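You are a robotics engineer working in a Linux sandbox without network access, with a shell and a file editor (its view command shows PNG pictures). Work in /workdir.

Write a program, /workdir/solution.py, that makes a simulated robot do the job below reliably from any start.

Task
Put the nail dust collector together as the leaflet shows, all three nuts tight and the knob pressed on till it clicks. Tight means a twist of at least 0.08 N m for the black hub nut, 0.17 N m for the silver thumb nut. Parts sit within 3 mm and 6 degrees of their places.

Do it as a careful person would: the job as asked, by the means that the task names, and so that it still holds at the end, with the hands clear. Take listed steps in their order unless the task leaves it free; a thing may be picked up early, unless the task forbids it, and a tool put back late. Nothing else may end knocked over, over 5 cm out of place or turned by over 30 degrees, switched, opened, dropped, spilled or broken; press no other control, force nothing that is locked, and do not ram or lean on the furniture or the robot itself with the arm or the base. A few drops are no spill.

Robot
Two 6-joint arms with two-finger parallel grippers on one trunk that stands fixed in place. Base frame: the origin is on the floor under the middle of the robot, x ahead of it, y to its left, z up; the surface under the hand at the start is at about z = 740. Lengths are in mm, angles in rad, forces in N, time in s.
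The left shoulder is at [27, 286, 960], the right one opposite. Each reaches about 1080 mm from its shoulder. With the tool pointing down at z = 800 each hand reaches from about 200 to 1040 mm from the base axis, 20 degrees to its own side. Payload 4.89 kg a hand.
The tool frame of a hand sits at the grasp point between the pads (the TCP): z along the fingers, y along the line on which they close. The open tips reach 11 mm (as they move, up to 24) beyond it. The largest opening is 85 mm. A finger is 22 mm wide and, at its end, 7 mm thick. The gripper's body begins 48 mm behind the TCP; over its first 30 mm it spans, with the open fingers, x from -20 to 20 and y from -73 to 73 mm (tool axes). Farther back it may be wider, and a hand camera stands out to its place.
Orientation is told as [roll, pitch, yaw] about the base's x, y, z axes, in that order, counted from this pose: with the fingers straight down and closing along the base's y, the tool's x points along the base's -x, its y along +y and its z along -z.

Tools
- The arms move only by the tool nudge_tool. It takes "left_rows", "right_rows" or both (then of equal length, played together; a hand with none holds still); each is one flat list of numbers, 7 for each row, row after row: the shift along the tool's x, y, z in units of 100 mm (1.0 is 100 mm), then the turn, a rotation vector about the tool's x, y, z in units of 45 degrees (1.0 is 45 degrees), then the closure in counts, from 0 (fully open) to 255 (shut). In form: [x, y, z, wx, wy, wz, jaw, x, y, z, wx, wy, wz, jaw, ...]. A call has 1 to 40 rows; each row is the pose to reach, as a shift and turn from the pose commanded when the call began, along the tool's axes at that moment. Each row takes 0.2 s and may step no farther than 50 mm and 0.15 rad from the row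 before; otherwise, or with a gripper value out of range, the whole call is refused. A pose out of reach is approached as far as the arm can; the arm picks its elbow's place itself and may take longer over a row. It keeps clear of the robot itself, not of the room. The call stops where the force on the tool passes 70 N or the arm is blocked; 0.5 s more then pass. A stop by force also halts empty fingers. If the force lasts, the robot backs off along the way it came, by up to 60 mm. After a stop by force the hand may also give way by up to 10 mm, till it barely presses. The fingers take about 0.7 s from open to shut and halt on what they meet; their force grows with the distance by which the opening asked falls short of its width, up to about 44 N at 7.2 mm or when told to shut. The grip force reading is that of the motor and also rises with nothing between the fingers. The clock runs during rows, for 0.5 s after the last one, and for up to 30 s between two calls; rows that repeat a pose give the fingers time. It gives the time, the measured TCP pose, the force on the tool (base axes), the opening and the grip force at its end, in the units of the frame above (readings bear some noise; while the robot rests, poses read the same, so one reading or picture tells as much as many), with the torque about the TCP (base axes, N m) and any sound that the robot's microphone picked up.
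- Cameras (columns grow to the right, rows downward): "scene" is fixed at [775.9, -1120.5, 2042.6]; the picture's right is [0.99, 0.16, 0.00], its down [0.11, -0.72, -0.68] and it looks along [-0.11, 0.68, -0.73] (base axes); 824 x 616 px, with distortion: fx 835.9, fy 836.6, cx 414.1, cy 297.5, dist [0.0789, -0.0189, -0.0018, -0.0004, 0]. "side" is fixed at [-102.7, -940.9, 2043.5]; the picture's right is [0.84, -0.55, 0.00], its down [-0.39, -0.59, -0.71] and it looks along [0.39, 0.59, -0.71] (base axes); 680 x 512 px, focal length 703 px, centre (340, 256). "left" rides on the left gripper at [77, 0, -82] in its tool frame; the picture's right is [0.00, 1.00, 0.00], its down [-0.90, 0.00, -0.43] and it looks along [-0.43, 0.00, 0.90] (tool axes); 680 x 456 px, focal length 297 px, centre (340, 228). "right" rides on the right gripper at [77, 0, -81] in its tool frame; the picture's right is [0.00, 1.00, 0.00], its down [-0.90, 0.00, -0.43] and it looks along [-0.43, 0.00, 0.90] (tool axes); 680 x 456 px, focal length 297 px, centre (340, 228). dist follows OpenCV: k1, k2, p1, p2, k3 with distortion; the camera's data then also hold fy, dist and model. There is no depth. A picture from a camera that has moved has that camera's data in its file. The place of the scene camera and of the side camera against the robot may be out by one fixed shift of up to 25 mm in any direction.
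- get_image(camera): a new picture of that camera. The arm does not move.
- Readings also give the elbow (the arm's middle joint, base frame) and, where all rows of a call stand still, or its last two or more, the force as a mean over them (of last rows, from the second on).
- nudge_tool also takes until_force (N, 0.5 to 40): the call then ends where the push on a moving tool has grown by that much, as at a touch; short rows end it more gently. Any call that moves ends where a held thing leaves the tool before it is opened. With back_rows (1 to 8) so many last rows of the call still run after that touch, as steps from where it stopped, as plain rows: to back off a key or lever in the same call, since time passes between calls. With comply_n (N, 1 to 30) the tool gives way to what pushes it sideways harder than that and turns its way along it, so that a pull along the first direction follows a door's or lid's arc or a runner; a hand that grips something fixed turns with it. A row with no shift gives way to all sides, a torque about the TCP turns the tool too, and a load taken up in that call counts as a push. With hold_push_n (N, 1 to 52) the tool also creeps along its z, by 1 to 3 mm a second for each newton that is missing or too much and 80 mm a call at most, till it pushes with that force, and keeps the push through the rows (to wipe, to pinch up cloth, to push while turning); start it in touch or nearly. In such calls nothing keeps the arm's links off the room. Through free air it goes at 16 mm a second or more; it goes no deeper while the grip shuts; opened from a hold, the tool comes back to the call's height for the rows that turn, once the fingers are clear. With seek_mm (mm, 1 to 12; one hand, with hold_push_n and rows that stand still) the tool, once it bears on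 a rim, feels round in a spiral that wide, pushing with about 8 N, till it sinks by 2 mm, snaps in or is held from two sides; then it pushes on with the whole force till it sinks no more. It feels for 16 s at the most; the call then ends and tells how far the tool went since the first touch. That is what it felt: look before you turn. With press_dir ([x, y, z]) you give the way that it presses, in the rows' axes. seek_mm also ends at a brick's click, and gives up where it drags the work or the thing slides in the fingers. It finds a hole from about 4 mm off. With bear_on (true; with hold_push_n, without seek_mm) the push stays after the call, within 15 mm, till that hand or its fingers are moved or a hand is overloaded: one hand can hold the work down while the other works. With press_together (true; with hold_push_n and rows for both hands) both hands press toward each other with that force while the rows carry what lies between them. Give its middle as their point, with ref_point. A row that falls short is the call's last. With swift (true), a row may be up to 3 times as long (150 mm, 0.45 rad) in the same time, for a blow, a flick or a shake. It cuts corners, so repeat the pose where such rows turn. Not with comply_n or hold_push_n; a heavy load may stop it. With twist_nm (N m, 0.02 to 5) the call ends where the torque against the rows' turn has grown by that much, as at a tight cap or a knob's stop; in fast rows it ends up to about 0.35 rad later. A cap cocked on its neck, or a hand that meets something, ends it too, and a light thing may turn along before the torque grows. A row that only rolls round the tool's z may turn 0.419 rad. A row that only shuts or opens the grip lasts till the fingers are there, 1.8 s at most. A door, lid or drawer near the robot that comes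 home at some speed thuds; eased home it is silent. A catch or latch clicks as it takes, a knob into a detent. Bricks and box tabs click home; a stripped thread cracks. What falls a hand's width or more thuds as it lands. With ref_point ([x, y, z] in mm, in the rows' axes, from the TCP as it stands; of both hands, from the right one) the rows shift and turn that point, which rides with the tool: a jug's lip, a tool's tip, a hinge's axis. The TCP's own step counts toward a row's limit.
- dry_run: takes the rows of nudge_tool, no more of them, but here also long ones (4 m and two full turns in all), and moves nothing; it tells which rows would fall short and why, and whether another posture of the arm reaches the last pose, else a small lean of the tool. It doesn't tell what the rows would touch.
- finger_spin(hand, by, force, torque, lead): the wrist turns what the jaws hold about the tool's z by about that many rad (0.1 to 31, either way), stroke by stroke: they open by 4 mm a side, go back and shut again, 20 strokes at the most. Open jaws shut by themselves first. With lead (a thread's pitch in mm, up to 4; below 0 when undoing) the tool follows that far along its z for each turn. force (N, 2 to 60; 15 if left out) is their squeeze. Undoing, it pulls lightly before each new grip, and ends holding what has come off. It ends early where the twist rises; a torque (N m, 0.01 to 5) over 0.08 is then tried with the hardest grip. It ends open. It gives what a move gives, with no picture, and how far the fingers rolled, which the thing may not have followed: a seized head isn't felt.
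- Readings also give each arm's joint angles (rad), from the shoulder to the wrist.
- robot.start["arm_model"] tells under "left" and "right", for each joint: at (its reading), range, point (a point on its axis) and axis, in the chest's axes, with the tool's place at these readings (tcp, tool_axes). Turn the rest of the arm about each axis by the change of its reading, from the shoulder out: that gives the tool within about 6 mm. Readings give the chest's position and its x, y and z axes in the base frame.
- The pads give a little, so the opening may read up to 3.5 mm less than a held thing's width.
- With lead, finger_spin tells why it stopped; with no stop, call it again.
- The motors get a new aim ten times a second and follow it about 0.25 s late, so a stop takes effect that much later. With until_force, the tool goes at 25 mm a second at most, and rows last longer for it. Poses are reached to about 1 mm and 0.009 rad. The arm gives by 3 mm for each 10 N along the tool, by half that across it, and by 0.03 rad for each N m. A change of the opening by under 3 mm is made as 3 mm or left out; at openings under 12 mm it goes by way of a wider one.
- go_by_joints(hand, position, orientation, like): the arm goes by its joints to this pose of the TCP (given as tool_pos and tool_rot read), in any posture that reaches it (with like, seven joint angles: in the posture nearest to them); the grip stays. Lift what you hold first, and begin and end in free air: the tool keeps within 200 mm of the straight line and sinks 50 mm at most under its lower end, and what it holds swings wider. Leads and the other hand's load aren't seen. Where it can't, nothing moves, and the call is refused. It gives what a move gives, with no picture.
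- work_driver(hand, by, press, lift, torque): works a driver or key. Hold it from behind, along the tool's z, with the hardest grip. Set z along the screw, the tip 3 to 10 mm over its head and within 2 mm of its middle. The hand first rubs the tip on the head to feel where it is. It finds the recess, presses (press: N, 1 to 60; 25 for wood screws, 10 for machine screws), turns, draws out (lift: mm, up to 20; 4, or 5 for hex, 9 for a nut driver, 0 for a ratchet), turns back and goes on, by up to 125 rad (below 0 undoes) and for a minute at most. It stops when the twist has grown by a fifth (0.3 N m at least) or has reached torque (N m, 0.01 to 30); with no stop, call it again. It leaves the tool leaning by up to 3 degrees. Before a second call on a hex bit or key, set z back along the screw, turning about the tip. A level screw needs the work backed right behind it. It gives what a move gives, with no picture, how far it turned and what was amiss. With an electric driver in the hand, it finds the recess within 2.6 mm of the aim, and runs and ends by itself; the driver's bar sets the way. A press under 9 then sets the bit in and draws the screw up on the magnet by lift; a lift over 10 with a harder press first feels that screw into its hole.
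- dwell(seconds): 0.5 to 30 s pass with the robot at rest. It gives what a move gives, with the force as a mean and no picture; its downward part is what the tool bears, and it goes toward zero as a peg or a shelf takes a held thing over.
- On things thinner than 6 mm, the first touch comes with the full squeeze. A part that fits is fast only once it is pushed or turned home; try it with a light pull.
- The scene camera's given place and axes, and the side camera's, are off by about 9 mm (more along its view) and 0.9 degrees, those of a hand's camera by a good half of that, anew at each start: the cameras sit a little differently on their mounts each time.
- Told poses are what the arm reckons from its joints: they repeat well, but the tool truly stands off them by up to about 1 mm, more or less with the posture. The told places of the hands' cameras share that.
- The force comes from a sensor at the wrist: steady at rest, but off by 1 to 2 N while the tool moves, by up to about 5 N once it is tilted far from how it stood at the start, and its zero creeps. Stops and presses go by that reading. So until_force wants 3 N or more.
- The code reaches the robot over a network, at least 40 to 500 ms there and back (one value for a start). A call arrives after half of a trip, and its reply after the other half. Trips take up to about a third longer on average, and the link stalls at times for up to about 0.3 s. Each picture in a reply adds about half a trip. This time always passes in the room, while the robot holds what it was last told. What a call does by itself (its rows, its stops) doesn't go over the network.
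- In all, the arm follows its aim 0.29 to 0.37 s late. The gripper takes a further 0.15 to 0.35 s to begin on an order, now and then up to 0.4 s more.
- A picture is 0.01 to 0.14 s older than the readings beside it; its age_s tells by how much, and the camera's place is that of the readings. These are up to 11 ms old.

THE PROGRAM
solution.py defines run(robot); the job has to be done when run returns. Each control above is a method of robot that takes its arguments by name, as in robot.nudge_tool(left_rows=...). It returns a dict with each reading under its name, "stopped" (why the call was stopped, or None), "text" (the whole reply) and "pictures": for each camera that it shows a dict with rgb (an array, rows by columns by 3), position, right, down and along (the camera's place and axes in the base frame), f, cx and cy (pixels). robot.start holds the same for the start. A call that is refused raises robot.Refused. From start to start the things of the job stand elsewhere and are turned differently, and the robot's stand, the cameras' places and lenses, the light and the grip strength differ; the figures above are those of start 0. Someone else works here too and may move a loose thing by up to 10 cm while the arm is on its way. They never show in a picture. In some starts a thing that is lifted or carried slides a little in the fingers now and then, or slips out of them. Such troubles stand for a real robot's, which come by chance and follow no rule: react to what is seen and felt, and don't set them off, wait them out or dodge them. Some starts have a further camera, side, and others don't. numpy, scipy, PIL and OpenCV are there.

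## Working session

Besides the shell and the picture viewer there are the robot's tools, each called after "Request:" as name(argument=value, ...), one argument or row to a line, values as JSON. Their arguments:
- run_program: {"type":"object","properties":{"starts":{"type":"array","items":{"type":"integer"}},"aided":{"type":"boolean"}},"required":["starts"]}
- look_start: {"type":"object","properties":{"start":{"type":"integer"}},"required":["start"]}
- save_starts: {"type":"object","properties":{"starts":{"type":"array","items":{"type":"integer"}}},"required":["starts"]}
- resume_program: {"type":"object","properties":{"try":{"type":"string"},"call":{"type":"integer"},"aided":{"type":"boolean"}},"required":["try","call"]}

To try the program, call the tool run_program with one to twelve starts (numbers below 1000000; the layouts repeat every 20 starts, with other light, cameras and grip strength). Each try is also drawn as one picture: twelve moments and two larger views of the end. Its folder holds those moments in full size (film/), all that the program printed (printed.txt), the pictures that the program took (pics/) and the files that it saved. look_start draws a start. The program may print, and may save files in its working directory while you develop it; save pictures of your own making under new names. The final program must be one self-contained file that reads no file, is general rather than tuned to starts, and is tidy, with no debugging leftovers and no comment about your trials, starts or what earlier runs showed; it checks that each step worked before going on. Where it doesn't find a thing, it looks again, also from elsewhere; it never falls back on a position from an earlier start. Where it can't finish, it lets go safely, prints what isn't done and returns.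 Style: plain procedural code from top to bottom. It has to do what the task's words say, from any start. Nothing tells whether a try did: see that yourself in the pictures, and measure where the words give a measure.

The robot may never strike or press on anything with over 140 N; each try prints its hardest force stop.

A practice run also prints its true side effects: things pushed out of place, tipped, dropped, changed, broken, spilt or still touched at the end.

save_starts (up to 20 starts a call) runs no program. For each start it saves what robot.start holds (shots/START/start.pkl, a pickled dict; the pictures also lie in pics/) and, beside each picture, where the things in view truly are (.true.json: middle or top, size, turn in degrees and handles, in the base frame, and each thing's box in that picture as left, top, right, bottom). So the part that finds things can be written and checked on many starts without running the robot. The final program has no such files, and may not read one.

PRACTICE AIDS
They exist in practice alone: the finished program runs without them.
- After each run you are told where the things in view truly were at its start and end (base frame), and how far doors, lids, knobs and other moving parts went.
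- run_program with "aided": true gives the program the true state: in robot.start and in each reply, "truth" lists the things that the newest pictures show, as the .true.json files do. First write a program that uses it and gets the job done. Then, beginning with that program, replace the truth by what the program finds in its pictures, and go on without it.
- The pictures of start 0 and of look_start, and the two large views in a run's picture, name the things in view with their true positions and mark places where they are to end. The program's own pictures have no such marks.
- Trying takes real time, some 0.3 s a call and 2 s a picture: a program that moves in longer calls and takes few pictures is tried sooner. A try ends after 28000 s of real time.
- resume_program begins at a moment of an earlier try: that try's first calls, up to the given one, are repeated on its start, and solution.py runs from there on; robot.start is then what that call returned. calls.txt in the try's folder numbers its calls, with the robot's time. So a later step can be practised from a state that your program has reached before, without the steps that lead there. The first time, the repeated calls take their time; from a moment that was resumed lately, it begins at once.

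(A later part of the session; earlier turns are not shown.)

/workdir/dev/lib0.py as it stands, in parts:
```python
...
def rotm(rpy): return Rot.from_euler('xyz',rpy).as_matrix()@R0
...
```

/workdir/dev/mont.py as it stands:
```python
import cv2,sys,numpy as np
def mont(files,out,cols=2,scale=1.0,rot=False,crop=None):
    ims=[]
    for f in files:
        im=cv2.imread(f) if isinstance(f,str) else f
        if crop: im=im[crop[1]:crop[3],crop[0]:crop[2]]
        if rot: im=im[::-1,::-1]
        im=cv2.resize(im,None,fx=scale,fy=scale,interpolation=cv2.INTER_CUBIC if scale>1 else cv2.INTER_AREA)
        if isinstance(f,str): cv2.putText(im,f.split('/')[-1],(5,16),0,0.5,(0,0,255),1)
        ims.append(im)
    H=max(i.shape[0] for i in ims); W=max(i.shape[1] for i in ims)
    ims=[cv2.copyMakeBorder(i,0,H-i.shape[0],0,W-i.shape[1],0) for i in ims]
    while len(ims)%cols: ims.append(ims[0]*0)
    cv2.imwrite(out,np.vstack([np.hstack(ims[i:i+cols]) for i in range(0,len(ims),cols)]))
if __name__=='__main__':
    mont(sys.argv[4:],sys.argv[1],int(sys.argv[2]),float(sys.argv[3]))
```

```bash
cd /workdir; head -22 runs/003_start0/printed.txt; cd runs/003_start0;  python3 -c "
import sys; sys.path.insert(0,'../../dev'); from mont import *
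mont([f'p{i}.png' for i in range(11)]+['j200.png'],'../../dev/m1.png',3,1.7,False,(160,110,520,350))
mont([f'g{i}.png' for i in (1,2,4,5)]+['h5.png','h10.png'],'../../dev/m2.png',2,1.5,False,(40,20,640,380))
"
```

```text
tgt [600, -150, 900] 4.5 [600.1, -149.5, 900.3] [-0.002, 0.0, 0.0] [0.2, 0.3, -0.5] 11.939355611801147
     6.0 [600.2, -150.0, 900.4] [0.0, 0.0, 0.0] [0.1, 0.1, -0.3] [ 523.7 -149.6  981.9] [ 76.5   0.4 -81.5] [-0.4316 -0.0013  0.902 ] [-0.0006  1.      0.0011] 7.0 5.8
     8.1 [600.2, -150.0, 900.4] [0.0, 0.0, 0.0] [0.1, 0.4, -0.2] [ 523.8 -149.6  981.9] [ 76.4   0.4 -81.5] [-0.4316 -0.0012  0.902 ] [-0.0006  1.      0.0011] 8.4 3.3
     10.2 [600.2, -150.0, 900.4] [0.0, 0.0, 0.0] [0.0, 0.2, -0.4] [ 523.8 -149.6  981.9] [ 76.4   0.4 -81.5] [-0.4317 -0.0012  0.902 ] [-0.0006  1.      0.0011] 8.4 3.3
tgt [600, -149, 900] 12.2 [600.0, -149.0, 900.4] [0.0, 0.0, 0.0] [-0.2, -0.2, -0.6] 7.080488443374634
     13.7 [600.0, -149.0, 900.4] [0.0, 0.0, 0.0] [0.2, 0.1, -0.5] [ 523.6 -148.7  982.1] [ 76.4   0.3 -81.7] [-0.4317 -0.0014  0.902 ] [-0.0008  1.      0.0012] 7.5 3.4
     15.8 [600.0, -149.0, 900.4] [0.0, 0.0, 0.0] [0.0, 0.0, -0.4] [ 523.6 -148.7  982.1] [ 76.4   0.3 -81.7] [-0.4317 -0.0014  0.902 ] [-0.0008  1.      0.0012] 8.2 3.4
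     17.9 [600.0, -149.0, 900.4] [0.0, 0.0, 0.0] [-0.1, -0.1, -0.5] [ 523.6 -148.7  982.1] [ 76.4   0.3 -81.7] [-0.4317 -0.0014  0.902 ] [-0.0008  1.      0.0012] 7.9 4.6
tgt [600, -148.5, 900] 19.9 [600.0, -148.9, 899.1] [0.0, 0.0, 0.0] [0.4, -0.5, -0.3] 6.9882330894470215
     21.3 [599.9, -148.9, 899.1] [0.0, 0.0, 0.0] [0.3, -0.2, -0.3] [ 523.5 -148.4  980.8] [ 76.4   0.5 -81.7] [-0.4319 -0.0016  0.9019] [-0.0006  1.      0.0014] 5.7 2.9
     23.4 [599.9, -148.9, 899.1] [0.0, 0.0, 0.0] [0.3, -0.3, -0.4] [ 523.5 -148.4  980.8] [ 76.4   0.5 -81.7] [-0.4319 -0.0016  0.9019] [-0.0006  1.      0.0014] 7.0 4.5
     25.5 [599.9, -148.9, 899.1] [0.0, 0.0, 0.0] [0.5, -0.3, -0.4] [ 523.5 -148.4  980.8] [ 76.4   0.5 -81.7] [-0.4318 -0.0016  0.9019] [-0.0006  1.      0.0014] 7.7 3.2
tgt [601, -148.5, 899] 27.4 [600.7, -148.0, 899.1] [0.0, 0.0, 0.0] [0.2, -0.4, -0.6] 6.834078788757324
     28.8 [600.8, -148.0, 899.2] [0.0, 0.0, 0.0] [0.2, -0.4, -0.4] [ 524.4 -147.5  980.7] [ 76.4   0.5 -81.5] [-0.4317 -0.0016  0.902 ] [-0.0007  1.      0.0013] 6.2 4.3
     31.0 [600.8, -148.0, 899.1] [0.0, 0.0, 0.0] [0.3, -0.4, -0.4] [ 524.5 -147.5  980.7] [ 76.3   0.5 -81.6] [-0.4317 -0.0016  0.902 ] [-0.0007  1.      0.0013] 7.1 3.3
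     33.1 [600.8, -148.0, 899.1] [0.0, 0.0, 0.0] [0.3, -0.4, -0.7] [ 524.4 -147.5  980.7] [ 76.4   0.5 -81.6] [-0.4317 -0.0016  0.902 ] [-0.0007  1.      0.0013] 7.8 3.8
tgt [640, 0, 900] 36.6 [639.3, 0.1, 899.8] [-0.003, 0.005, 1.0] [0.0, -0.2, -0.5] 12.7163245677948
     38.0 [639.3, -0.2, 900.0] [-0.002, 0.004, 0.998] [0.0, -0.2, -0.6] [598.4 -64.1 982. ] [ 76.1954  -0.4243 -81.6952] [-0.431  -0.0021  0.9023] [-0.0006  1.      0.002 ] 6.8 3.0
     40.1 [639.3, -0.2, 900.0] [-0.002, 0.004, 0.998] [0.0, -0.5, -0.5] [598.4 -64.1 982. ] [ 76.1954  -0.4243 -81.6952] [-0.431  -0.0021  0.9024] [-0.0006  1.      0.002 ] 6.6 2.8
     42.3 [639.3, -0.2, 900.0] [-0.002, 0.004, 0.998] [0.1, -0.4, -0.5] [598.4 -64.1 982. ] [ 76.1954  -0.4243 -81.6952] [-0.431  -0.0021  0.9023] [-0.0006  1.      0.002 ] 7.9 4.0
[624.1, 41.9, 915.8] [0.0, 0.0, 0.004] [0.501, 0.635, 0.0, 1.312, 1.95, 1.571, 0.499]
[679.1, 41.8, 883.1] [0.009, 0.428, -0.003] [0.41, 1.014, 0.0, 0.667, 1.29, 1.396, 0.38]
```

View /workdir/dev/m1.png

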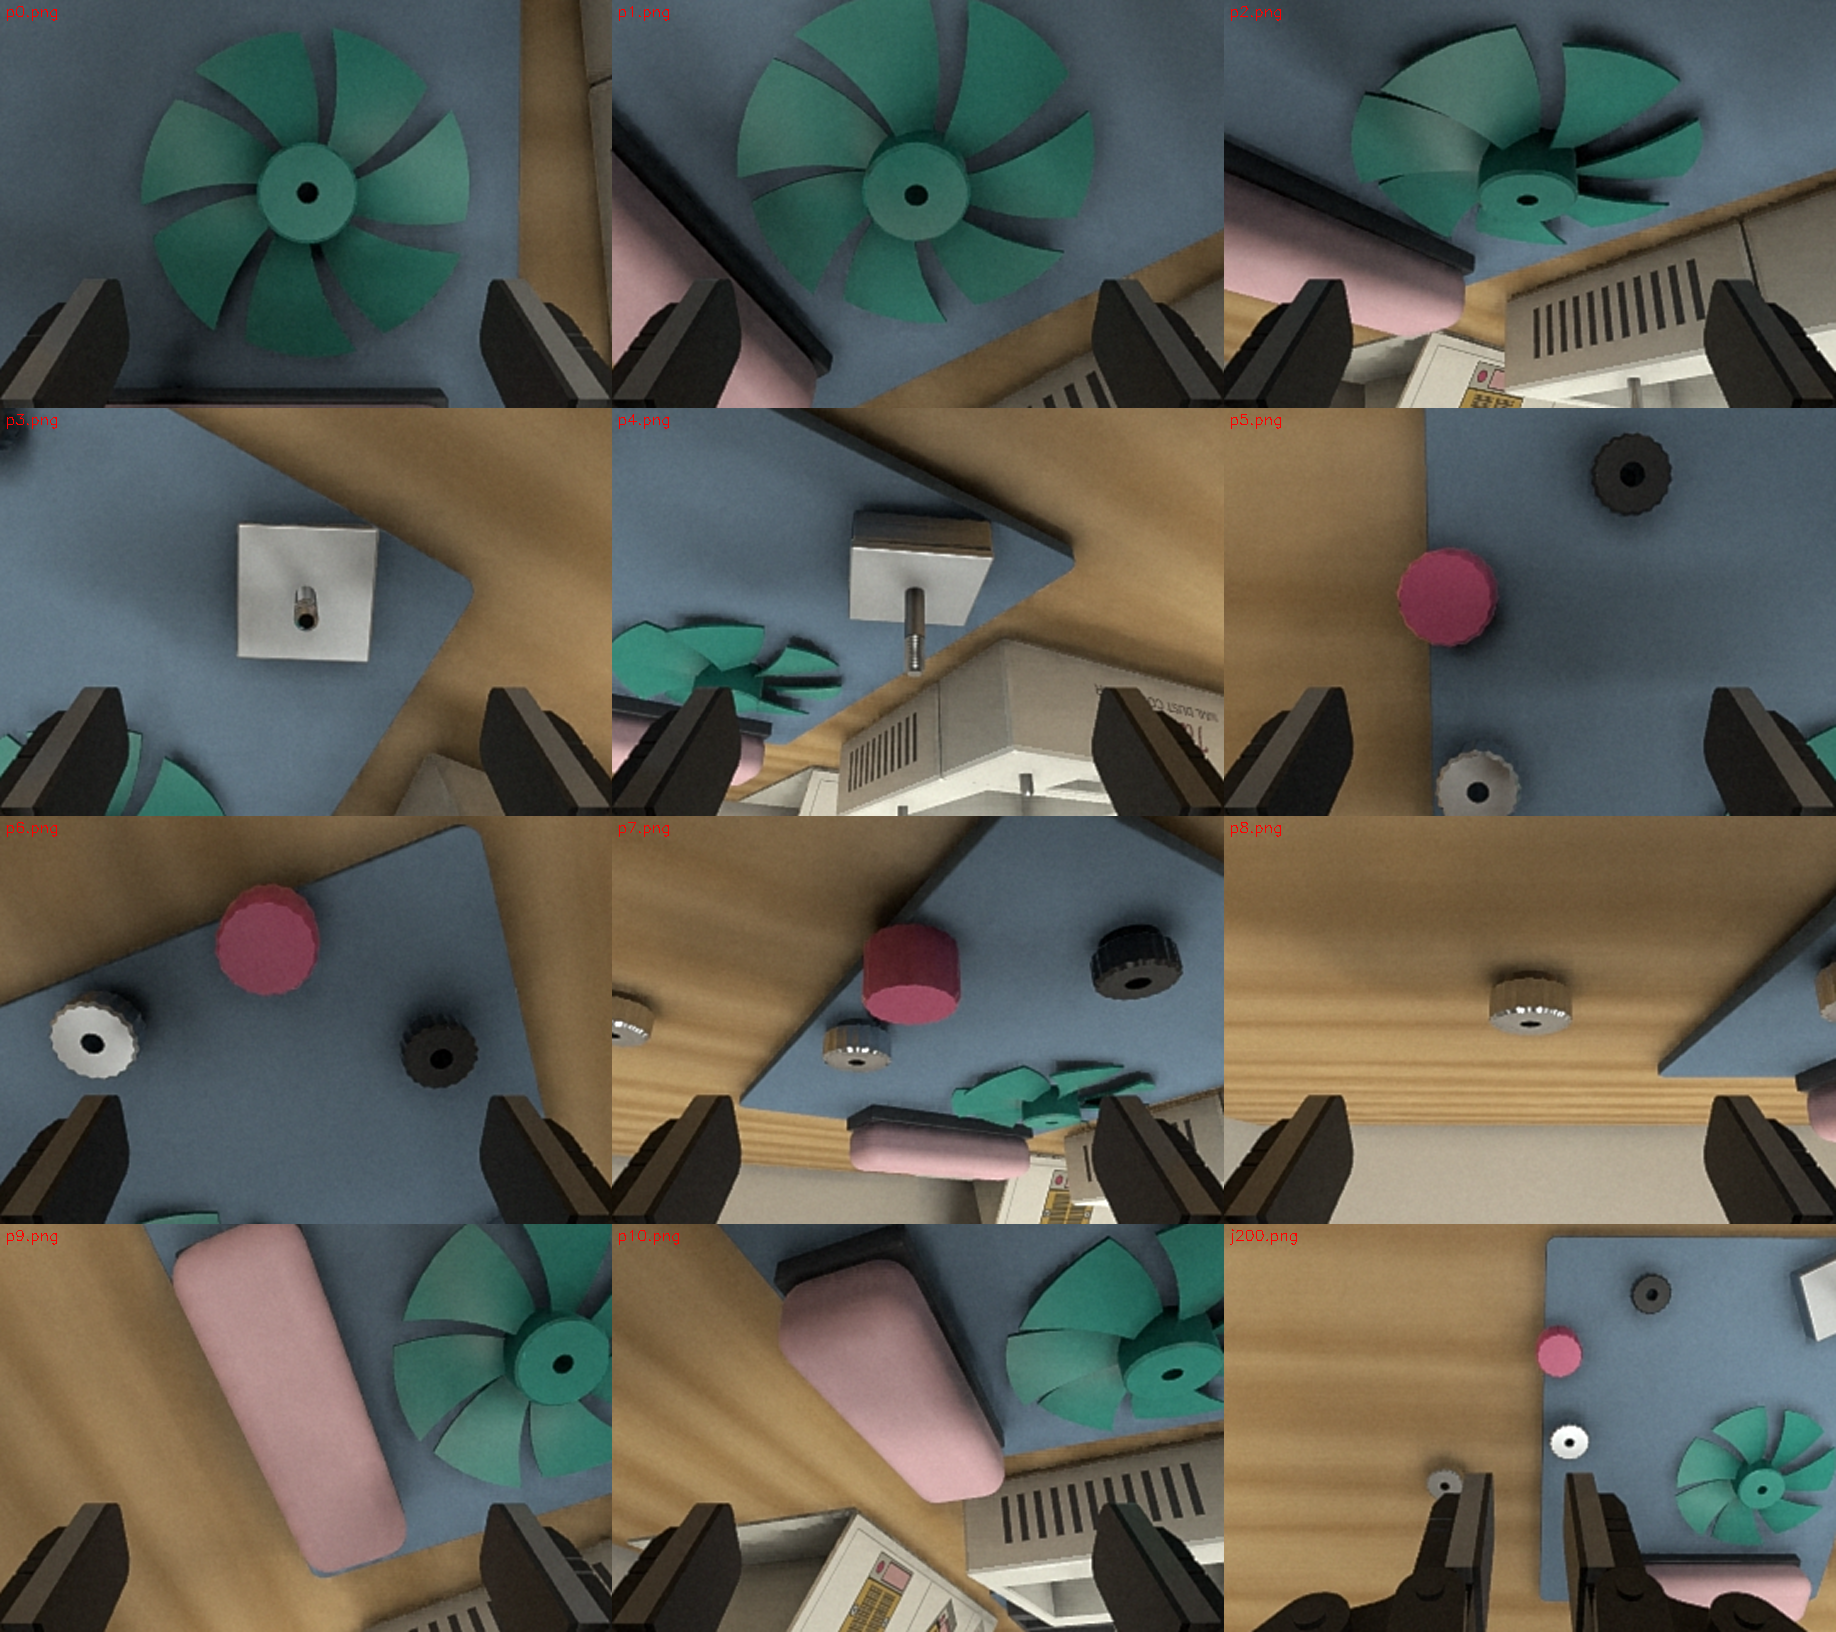

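View /workdir/dev/m2.png

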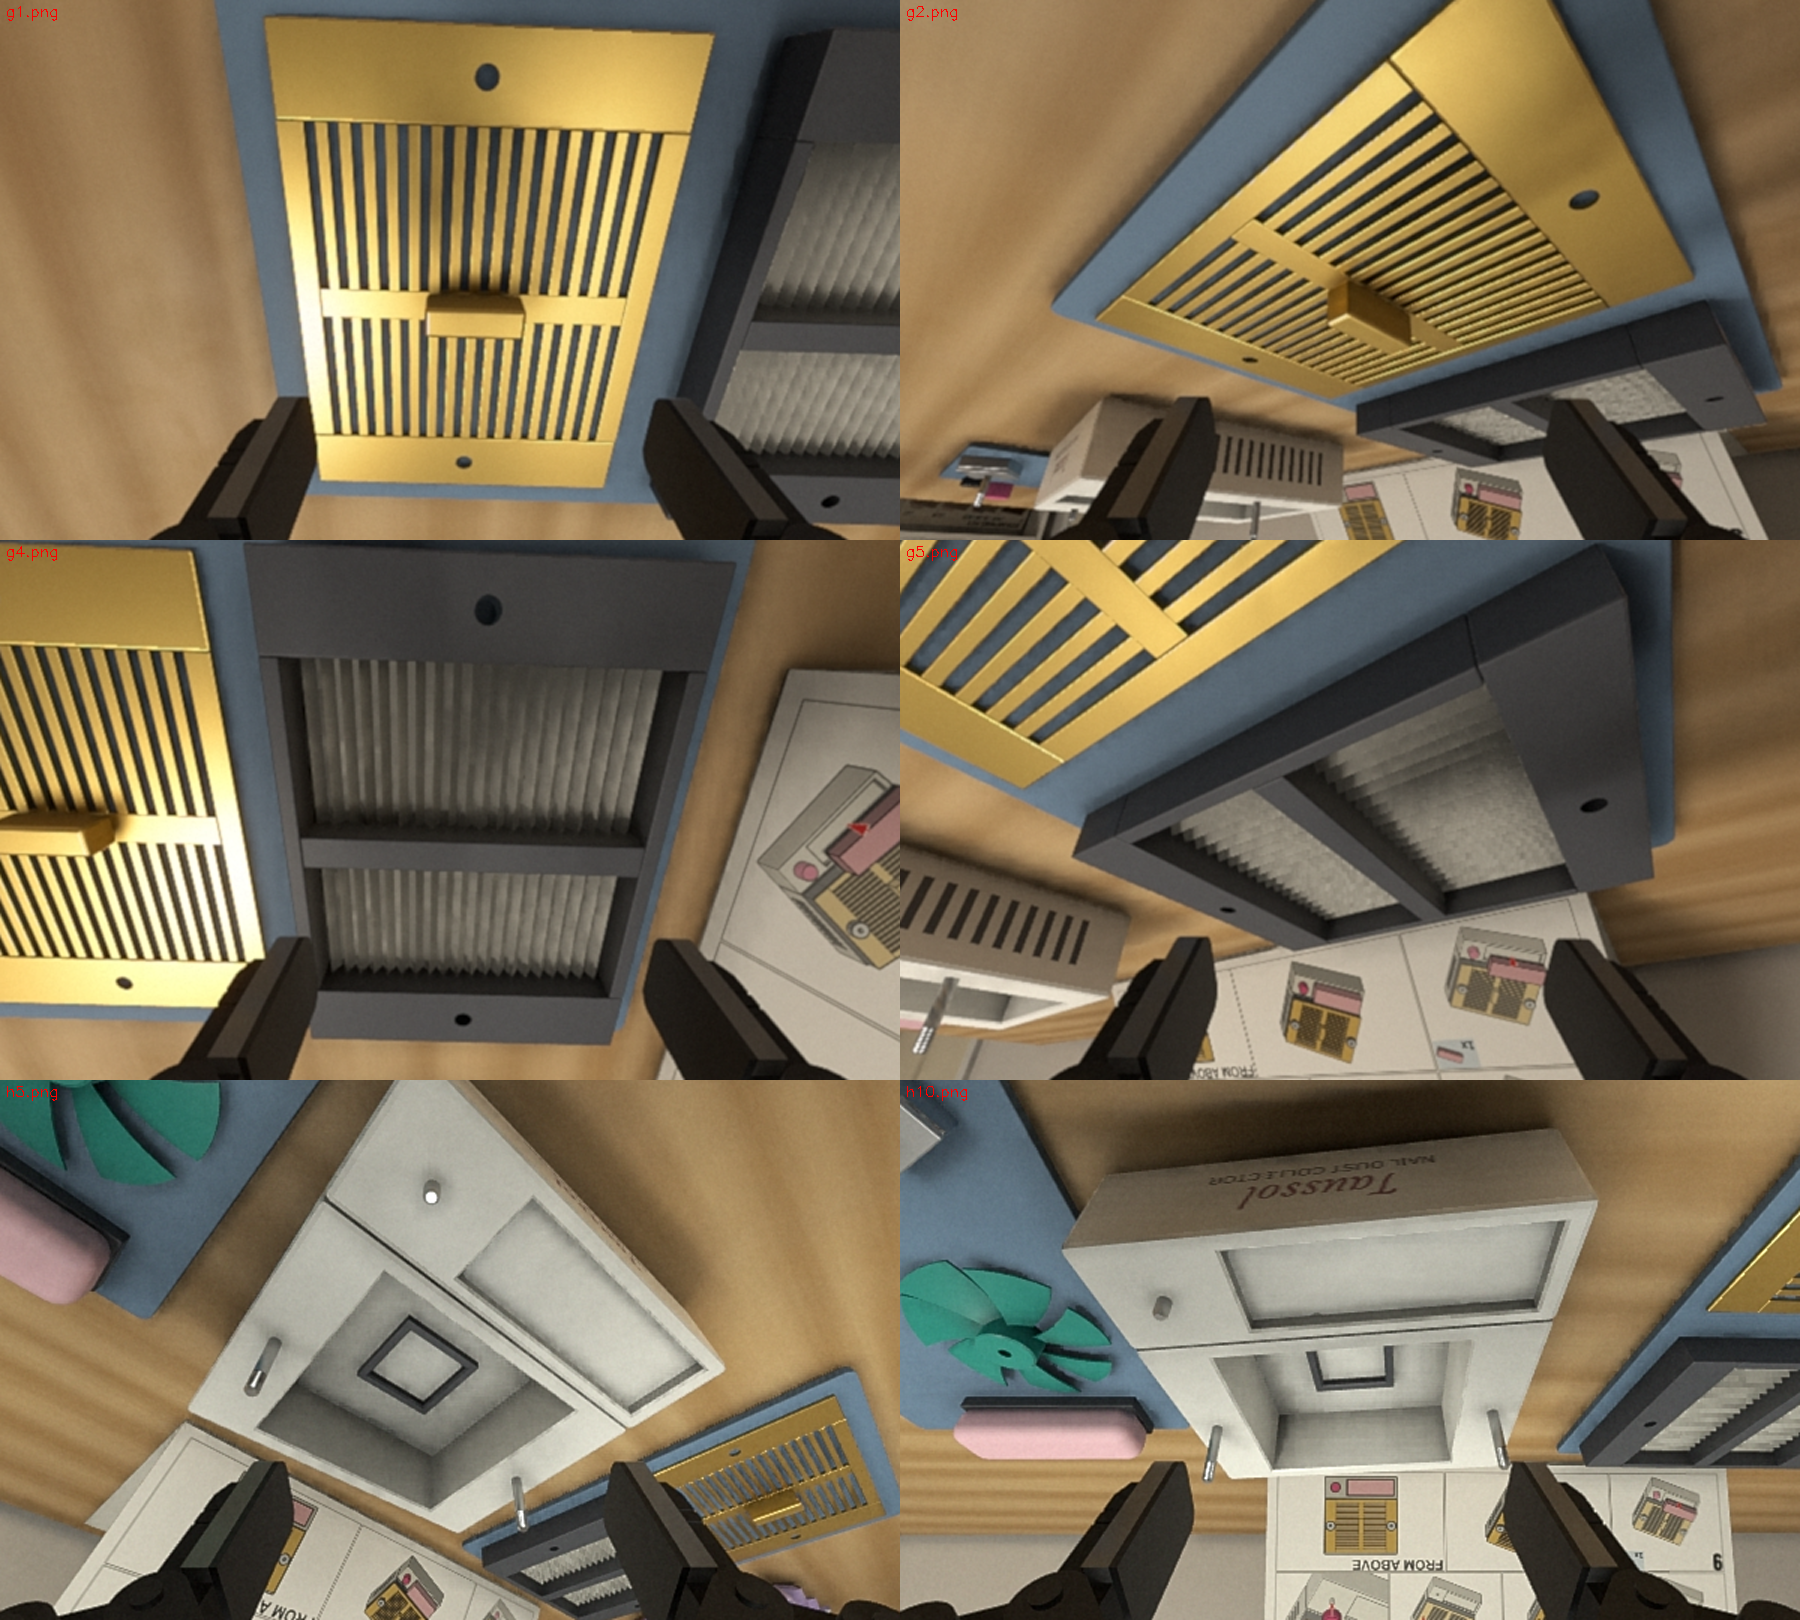

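```bash
cd /workdir; cat > dev/ba.py <<'E'
import pickle,numpy as np,sys,cv2
sys.path.insert(0,'dev'); from lib0 import *
from scipy.optimize import least_squares
np.set_printoptions(precision=3,suppress=True,linewidth=200)
def load(n,h,run='003_start0'):
    d=pickle.load(open(f'runs/{run}/{n}.pkl','rb')); p=d['pic']
    Rc=np.array([p['right'],p['down'],p['along']]).T; U,_,V=np.linalg.svd(Rc); Rc=U@V
    return dict(n=n,rgb=p['rgb'],c=p['position'],Rc=Rc,t=np.array(d['r'][h+'_tool_pos']),Rt=rotm(d['r'][h+'_tool_rot']),q=d['r'][h+'_joint angles'])
if __name__=='__main__':
  for h,names in [('right',[f'h{i}' for i in range(11)]+[f'p{i}' for i in range(11)]),('left',[f'g{i}' for i in range(7)])]:
    V=[load(n,h) for n in names]
    a=np.radians(25.46); M=np.array([[0,1,0],[-np.cos(a),0,-np.sin(a)],[-np.sin(a),0,np.cos(a)]]).T
    for v in V:
        print(v['n'],v['t'],'dpos base',v['c']-v['t']-v['Rt']@[77,0,-81.7],'drot base mrad',1000*Rot.from_matrix(v['Rc']@(v['Rt']@M).T).as_rotvec())
E
python3 dev/ba.py
```

```text
h0 [624.1  41.9 915.8] dpos base [ 0.799  0.508 -0.2  ] drot base mrad [-1.108 -2.382 -2.1  ]
h1 [679.1  41.8 883.1] dpos base [ 0.548  0.327 -0.186] drot base mrad [-1.537 -2.521 -0.471]
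h2 [646.3  20.3 915.5] dpos base [0.654 0.654 0.069] drot base mrad [-2.177 -0.428 -0.814]
h3 [646.   71.7 884.7] dpos base [0.568 0.616 0.143] drot base mrad [-1.345 -1.248 -1.804]
h4 [639.   46.1 897.3] dpos base [0.317 0.638 0.072] drot base mrad [-0.739 -1.017 -1.462]
h5 [609.9   5.3 896.6] dpos base [0.675 0.583 0.216] drot base mrad [-0.774 -0.345 -0.418]
h6 [641.8  46.3 907.4] dpos base [ 0.639  0.31  -0.184] drot base mrad [-0.941 -1.67  -0.234]
h7 [646.   30.8 888.9] dpos base [ 0.555  0.485 -0.031] drot base mrad [-2.727 -0.461 -0.625]
h8 [646.3  93.9 895.7] dpos base [0.58  0.361 0.011] drot base mrad [-2.024 -1.76   0.649]
h9 [642.3  38.  907.6] dpos base [0.302 0.424 0.329] drot base mrad [-1.93  -1.688 -1.624]
h10 [566.   42.8 889.1] dpos base [0.75  0.543 0.258] drot base mrad [-1.383 -1.412 -2.157]
p0 [ 682.5 -150.9  803.5] dpos base [0.626 0.6   0.103] drot base mrad [-0.899 -2.439 -0.156]
p1 [ 658.6 -136.   804.5] dpos base [0.654 0.837 0.047] drot base mrad [-0.804 -1.265 -1.089]
p2 [ 638.1 -165.2  811. ] dpos base [0.49  0.679 0.241] drot base mrad [-0.901 -0.835 -0.227]
p3 [ 548.8 -117.3  805.6] dpos base [ 0.431  0.538 -0.231] drot base mrad [ 0.319 -2.579 -1.522]
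p4 [ 510.1 -139.9  815.6] dpos base [0.939 0.613 0.181] drot base mrad [-0.186 -1.297 -0.771]
p5 [ 590.1 -259.5  793.3] dpos base [ 0.72   0.268 -0.158] drot base mrad [-2.418 -1.924 -0.363]
p6 [ 565.5 -245.   799.5] dpos base [0.564 0.37  0.093] drot base mrad [ 0.212 -2.351 -0.672]
p7 [ 553.9 -284.6  805.3] dpos base [0.718 0.597 0.194] drot base mrad [-0.605 -1.255 -0.149]
p8 [ 623.6 -354.2  794.1] dpos base [0.858 0.451 0.152] drot base mrad [-0.654 -1.715  0.675]
p9 [ 735.5 -157.6  831.1] dpos base [0.382 0.636 0.1  ] drot base mrad [-0.78  -0.897 -1.206]
p10 [ 719.5 -199.8  830.9] dpos base [0.774 0.764 0.1  ] drot base mrad [ 0.455 -1.215 -1.566]
g0 [586.2 333.1 851.7] dpos base [-0.181 -0.174 -0.157] drot base mrad [-1.129 -2.5   -1.239]
g1 [565.7 329.3 826. ] dpos base [ 0.281 -0.2   -0.199] drot base mrad [-2.342 -1.052 -0.836]
g2 [540.5 360.  815.7] dpos base [ 0.268 -0.3    0.067] drot base mrad [-1.353 -1.269 -2.047]
g3 [742.4 327.7 856.7] dpos base [ 0.217 -0.238 -0.206] drot base mrad [-1.931 -1.357 -1.112]
g4 [722.  323.9 831.4] dpos base [ 0.184 -0.163  0.054] drot base mrad [-1.679 -1.117 -1.434]
g5 [684.1 354.  826.1] dpos base [ 0.346 -0.543 -0.142] drot base mrad [-0.96  -1.833  0.081]
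g6 [734.5 327.9 813.6] dpos base [ 0.226 -0.165  0.312] drot base mrad [-2.095 -0.432 -1.512]
```

```bash
cd /workdir; cat > dev/ba2.py <<'E'
from ba import *
import itertools
f,cx,cy=297.3,340,228
def cams(V,x):
    dR=Rot.from_rotvec(x[3:6]).as_matrix()
    return [(v['c']+v['Rc']@x[:3],v['Rc']@dR) for v in V]
def run(h,names):
    V=[load(n,h) for n in names]
    sift=cv2.SIFT_create(contrastThreshold=0.02)
    F=[]
    for v in V:
        g=cv2.cvtColor(v['rgb'],cv2.COLOR_RGB2GRAY); m=np.full(g.shape,255,np.uint8); m[270:,:245]=0; m[270:,430:]=0; m[400:]=0
        g2=cv2.resize(g,None,fx=2,fy=2,interpolation=cv2.INTER_CUBIC)
        k,d=sift.detectAndCompute(g2,cv2.resize(m,None,fx=2,fy=2)); F.append((np.array([(np.array(a.pt)+0.5)/2-0.5 for a in k]),d))
    bf=cv2.BFMatcher(); I=[];J=[];A=[];B=[]
    for i,j in itertools.combinations(range(len(V)),2):
        for m,n in bf.knnMatch(F[i][1],F[j][1],k=2):
            if m.distance<0.7*n.distance: I.append(i);J.append(j);A.append(F[i][0][m.queryIdx]);B.append(F[j][0][m.trainIdx])
    I,J,A,B=map(np.array,(I,J,A,B))
    def res(x):
        C=cams(V,x); c=np.array([a for a,b in C]); R=np.array([b for a,b in C])
        ray=lambda P,K: np.einsum('nij,nj->ni',R[K],np.c_[(P-[cx-.5,cy-.5])/(f*(1+x[6])),np.ones(len(P))])
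        a=ray(A,I); b=ray(B,J); n=np.cross(a,b); n/=np.linalg.norm(n,axis=1)[:,None]
        return np.sum(n*(c[I]-c[J]),1)
    x=np.zeros(7)
    for s in (5,2,1,0.5):
        x=least_squares(res,x,loss='cauchy',f_scale=s,x_scale=[1,1,1,.005,.005,.005,.005]).x
    r=res(x); print(h,len(r),x[:3],x[3:]*1000,np.mean(abs(r)<1),np.median(abs(r[abs(r)<2])))
    return x
xr=run('right',[f'h{i}' for i in range(11)]+[f'p{i}' for i in range(11)])
xl=run('left',[f'g{i}' for i in range(7)])
np.save('dev/x0.npy',[xr,xl])
def ortho(v,x,o,yaw,z,W,H,s):
    (c,R),=cams([v],x); u,w=np.meshgrid((np.arange(int(W*s))-W*s/2)/s,-(np.arange(int(H*s))-H*s/2)/s)
    P=np.stack([o[0]+u*np.cos(yaw)-w*np.sin(yaw),o[1]+u*np.sin(yaw)+w*np.cos(yaw),u*0+z],-1); q=(P-c)@R
    im=cv2.remap(v['rgb'],(q[...,0]/q[...,2]*f+cx-.5).astype('f'),(q[...,1]/q[...,2]*f+cy-.5).astype('f'),cv2.INTER_CUBIC)[:,:,::-1].copy()
    for k in range(-200,200,10):
        cv2.line(im,(int(W*s/2+k*s),0),(int(W*s/2+k*s),6 if k%50 else 14),(0,0,255)); cv2.line(im,(0,int(H*s/2+k*s)),(6 if k%50 else 14,int(H*s/2+k*s)),(0,0,255))
    return im
from mont import mont
mont([ortho(load(n,'right'),xr,[646,42],np.radians(-84),z,220,220,4) for n,z in [('h1',795),('h3',795),('h5',795),('h7',795)]],'dev/m1.png',2)
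E
python3 dev/ba2.py
```

```text
right 9270 [ -0.221  -4.102 225.226] [ 109.684  146.819  -83.622 -400.172] 0.060733549083063644 0.8664729907545161
left 543 [ -4.019   3.904 164.793] [116.395   4.783 -23.102 210.022] 0.1289134438305709 0.6184435267158124
```

View /workdir/dev/m1.png

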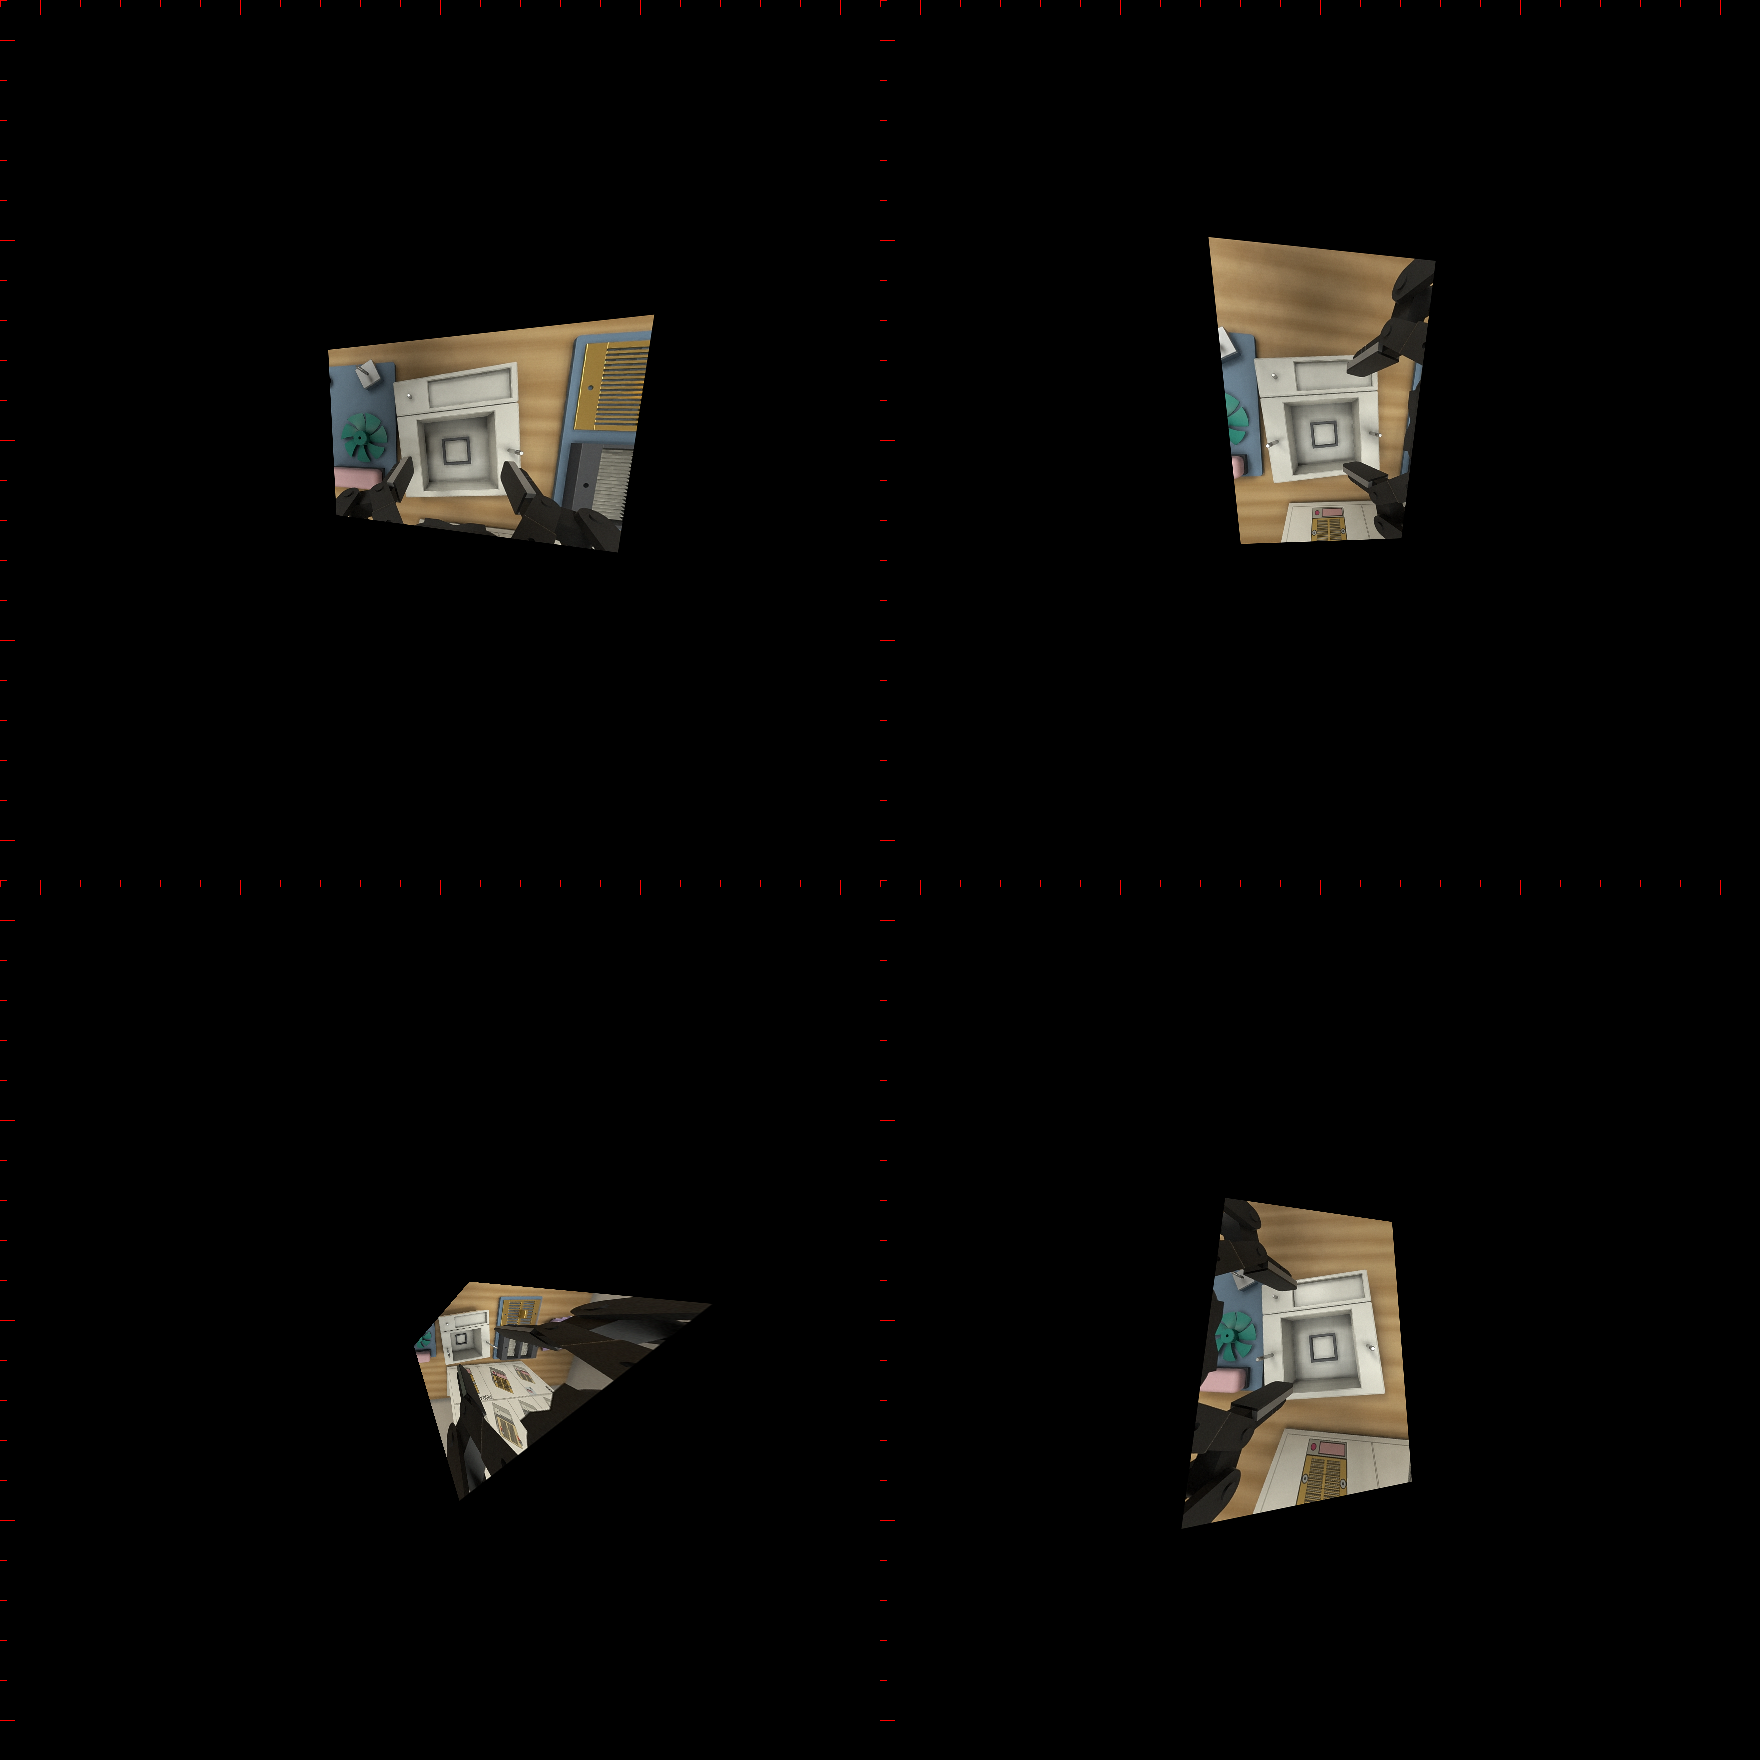

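```bash
cd /workdir; cat > dev/o1.py <<'E'
from ba import *
f,cx,cy=297.3,340,228
def ortho(v,o,yaw,z,W,H,s):
    c,R=v['c'],v['Rc']; u,w=np.meshgrid((np.arange(int(W*s))-W*s/2)/s,-(np.arange(int(H*s))-H*s/2)/s)
    P=np.stack([o[0]+u*np.cos(yaw)-w*np.sin(yaw),o[1]+u*np.sin(yaw)+w*np.cos(yaw),u*0+z],-1); q=(P-c)@R
    im=cv2.remap(v['rgb'],(q[...,0]/q[...,2]*f+cx-.5).astype('f'),(q[...,1]/q[...,2]*f+cy-.5).astype('f'),cv2.INTER_CUBIC)[:,:,::-1].copy()
    for k in range(-200,200,10):
        cv2.line(im,(int(W*s/2+k*s),0),(int(W*s/2+k*s),6 if k%50 else 14),(0,0,255)); cv2.line(im,(0,int(H*s/2+k*s)),(6 if k%50 else 14,int(H*s/2+k*s)),(0,0,255))
    return im
from mont import mont
if __name__=='__main__':
  mont([ortho(load(n,'right'),[646,42],np.radians(-84),z,220,220,3) for n,z in [('h1',793),('h7',793)]]+[ortho(load('g0','left'),[566,333],np.radians(-92),750,220,220,3),ortho(load('g3','left'),[722,328],np.radians(-92),768,220,220,3)],'dev/m1.png',2)
E
python3 dev/o1.py
```

```text
(no output)
```

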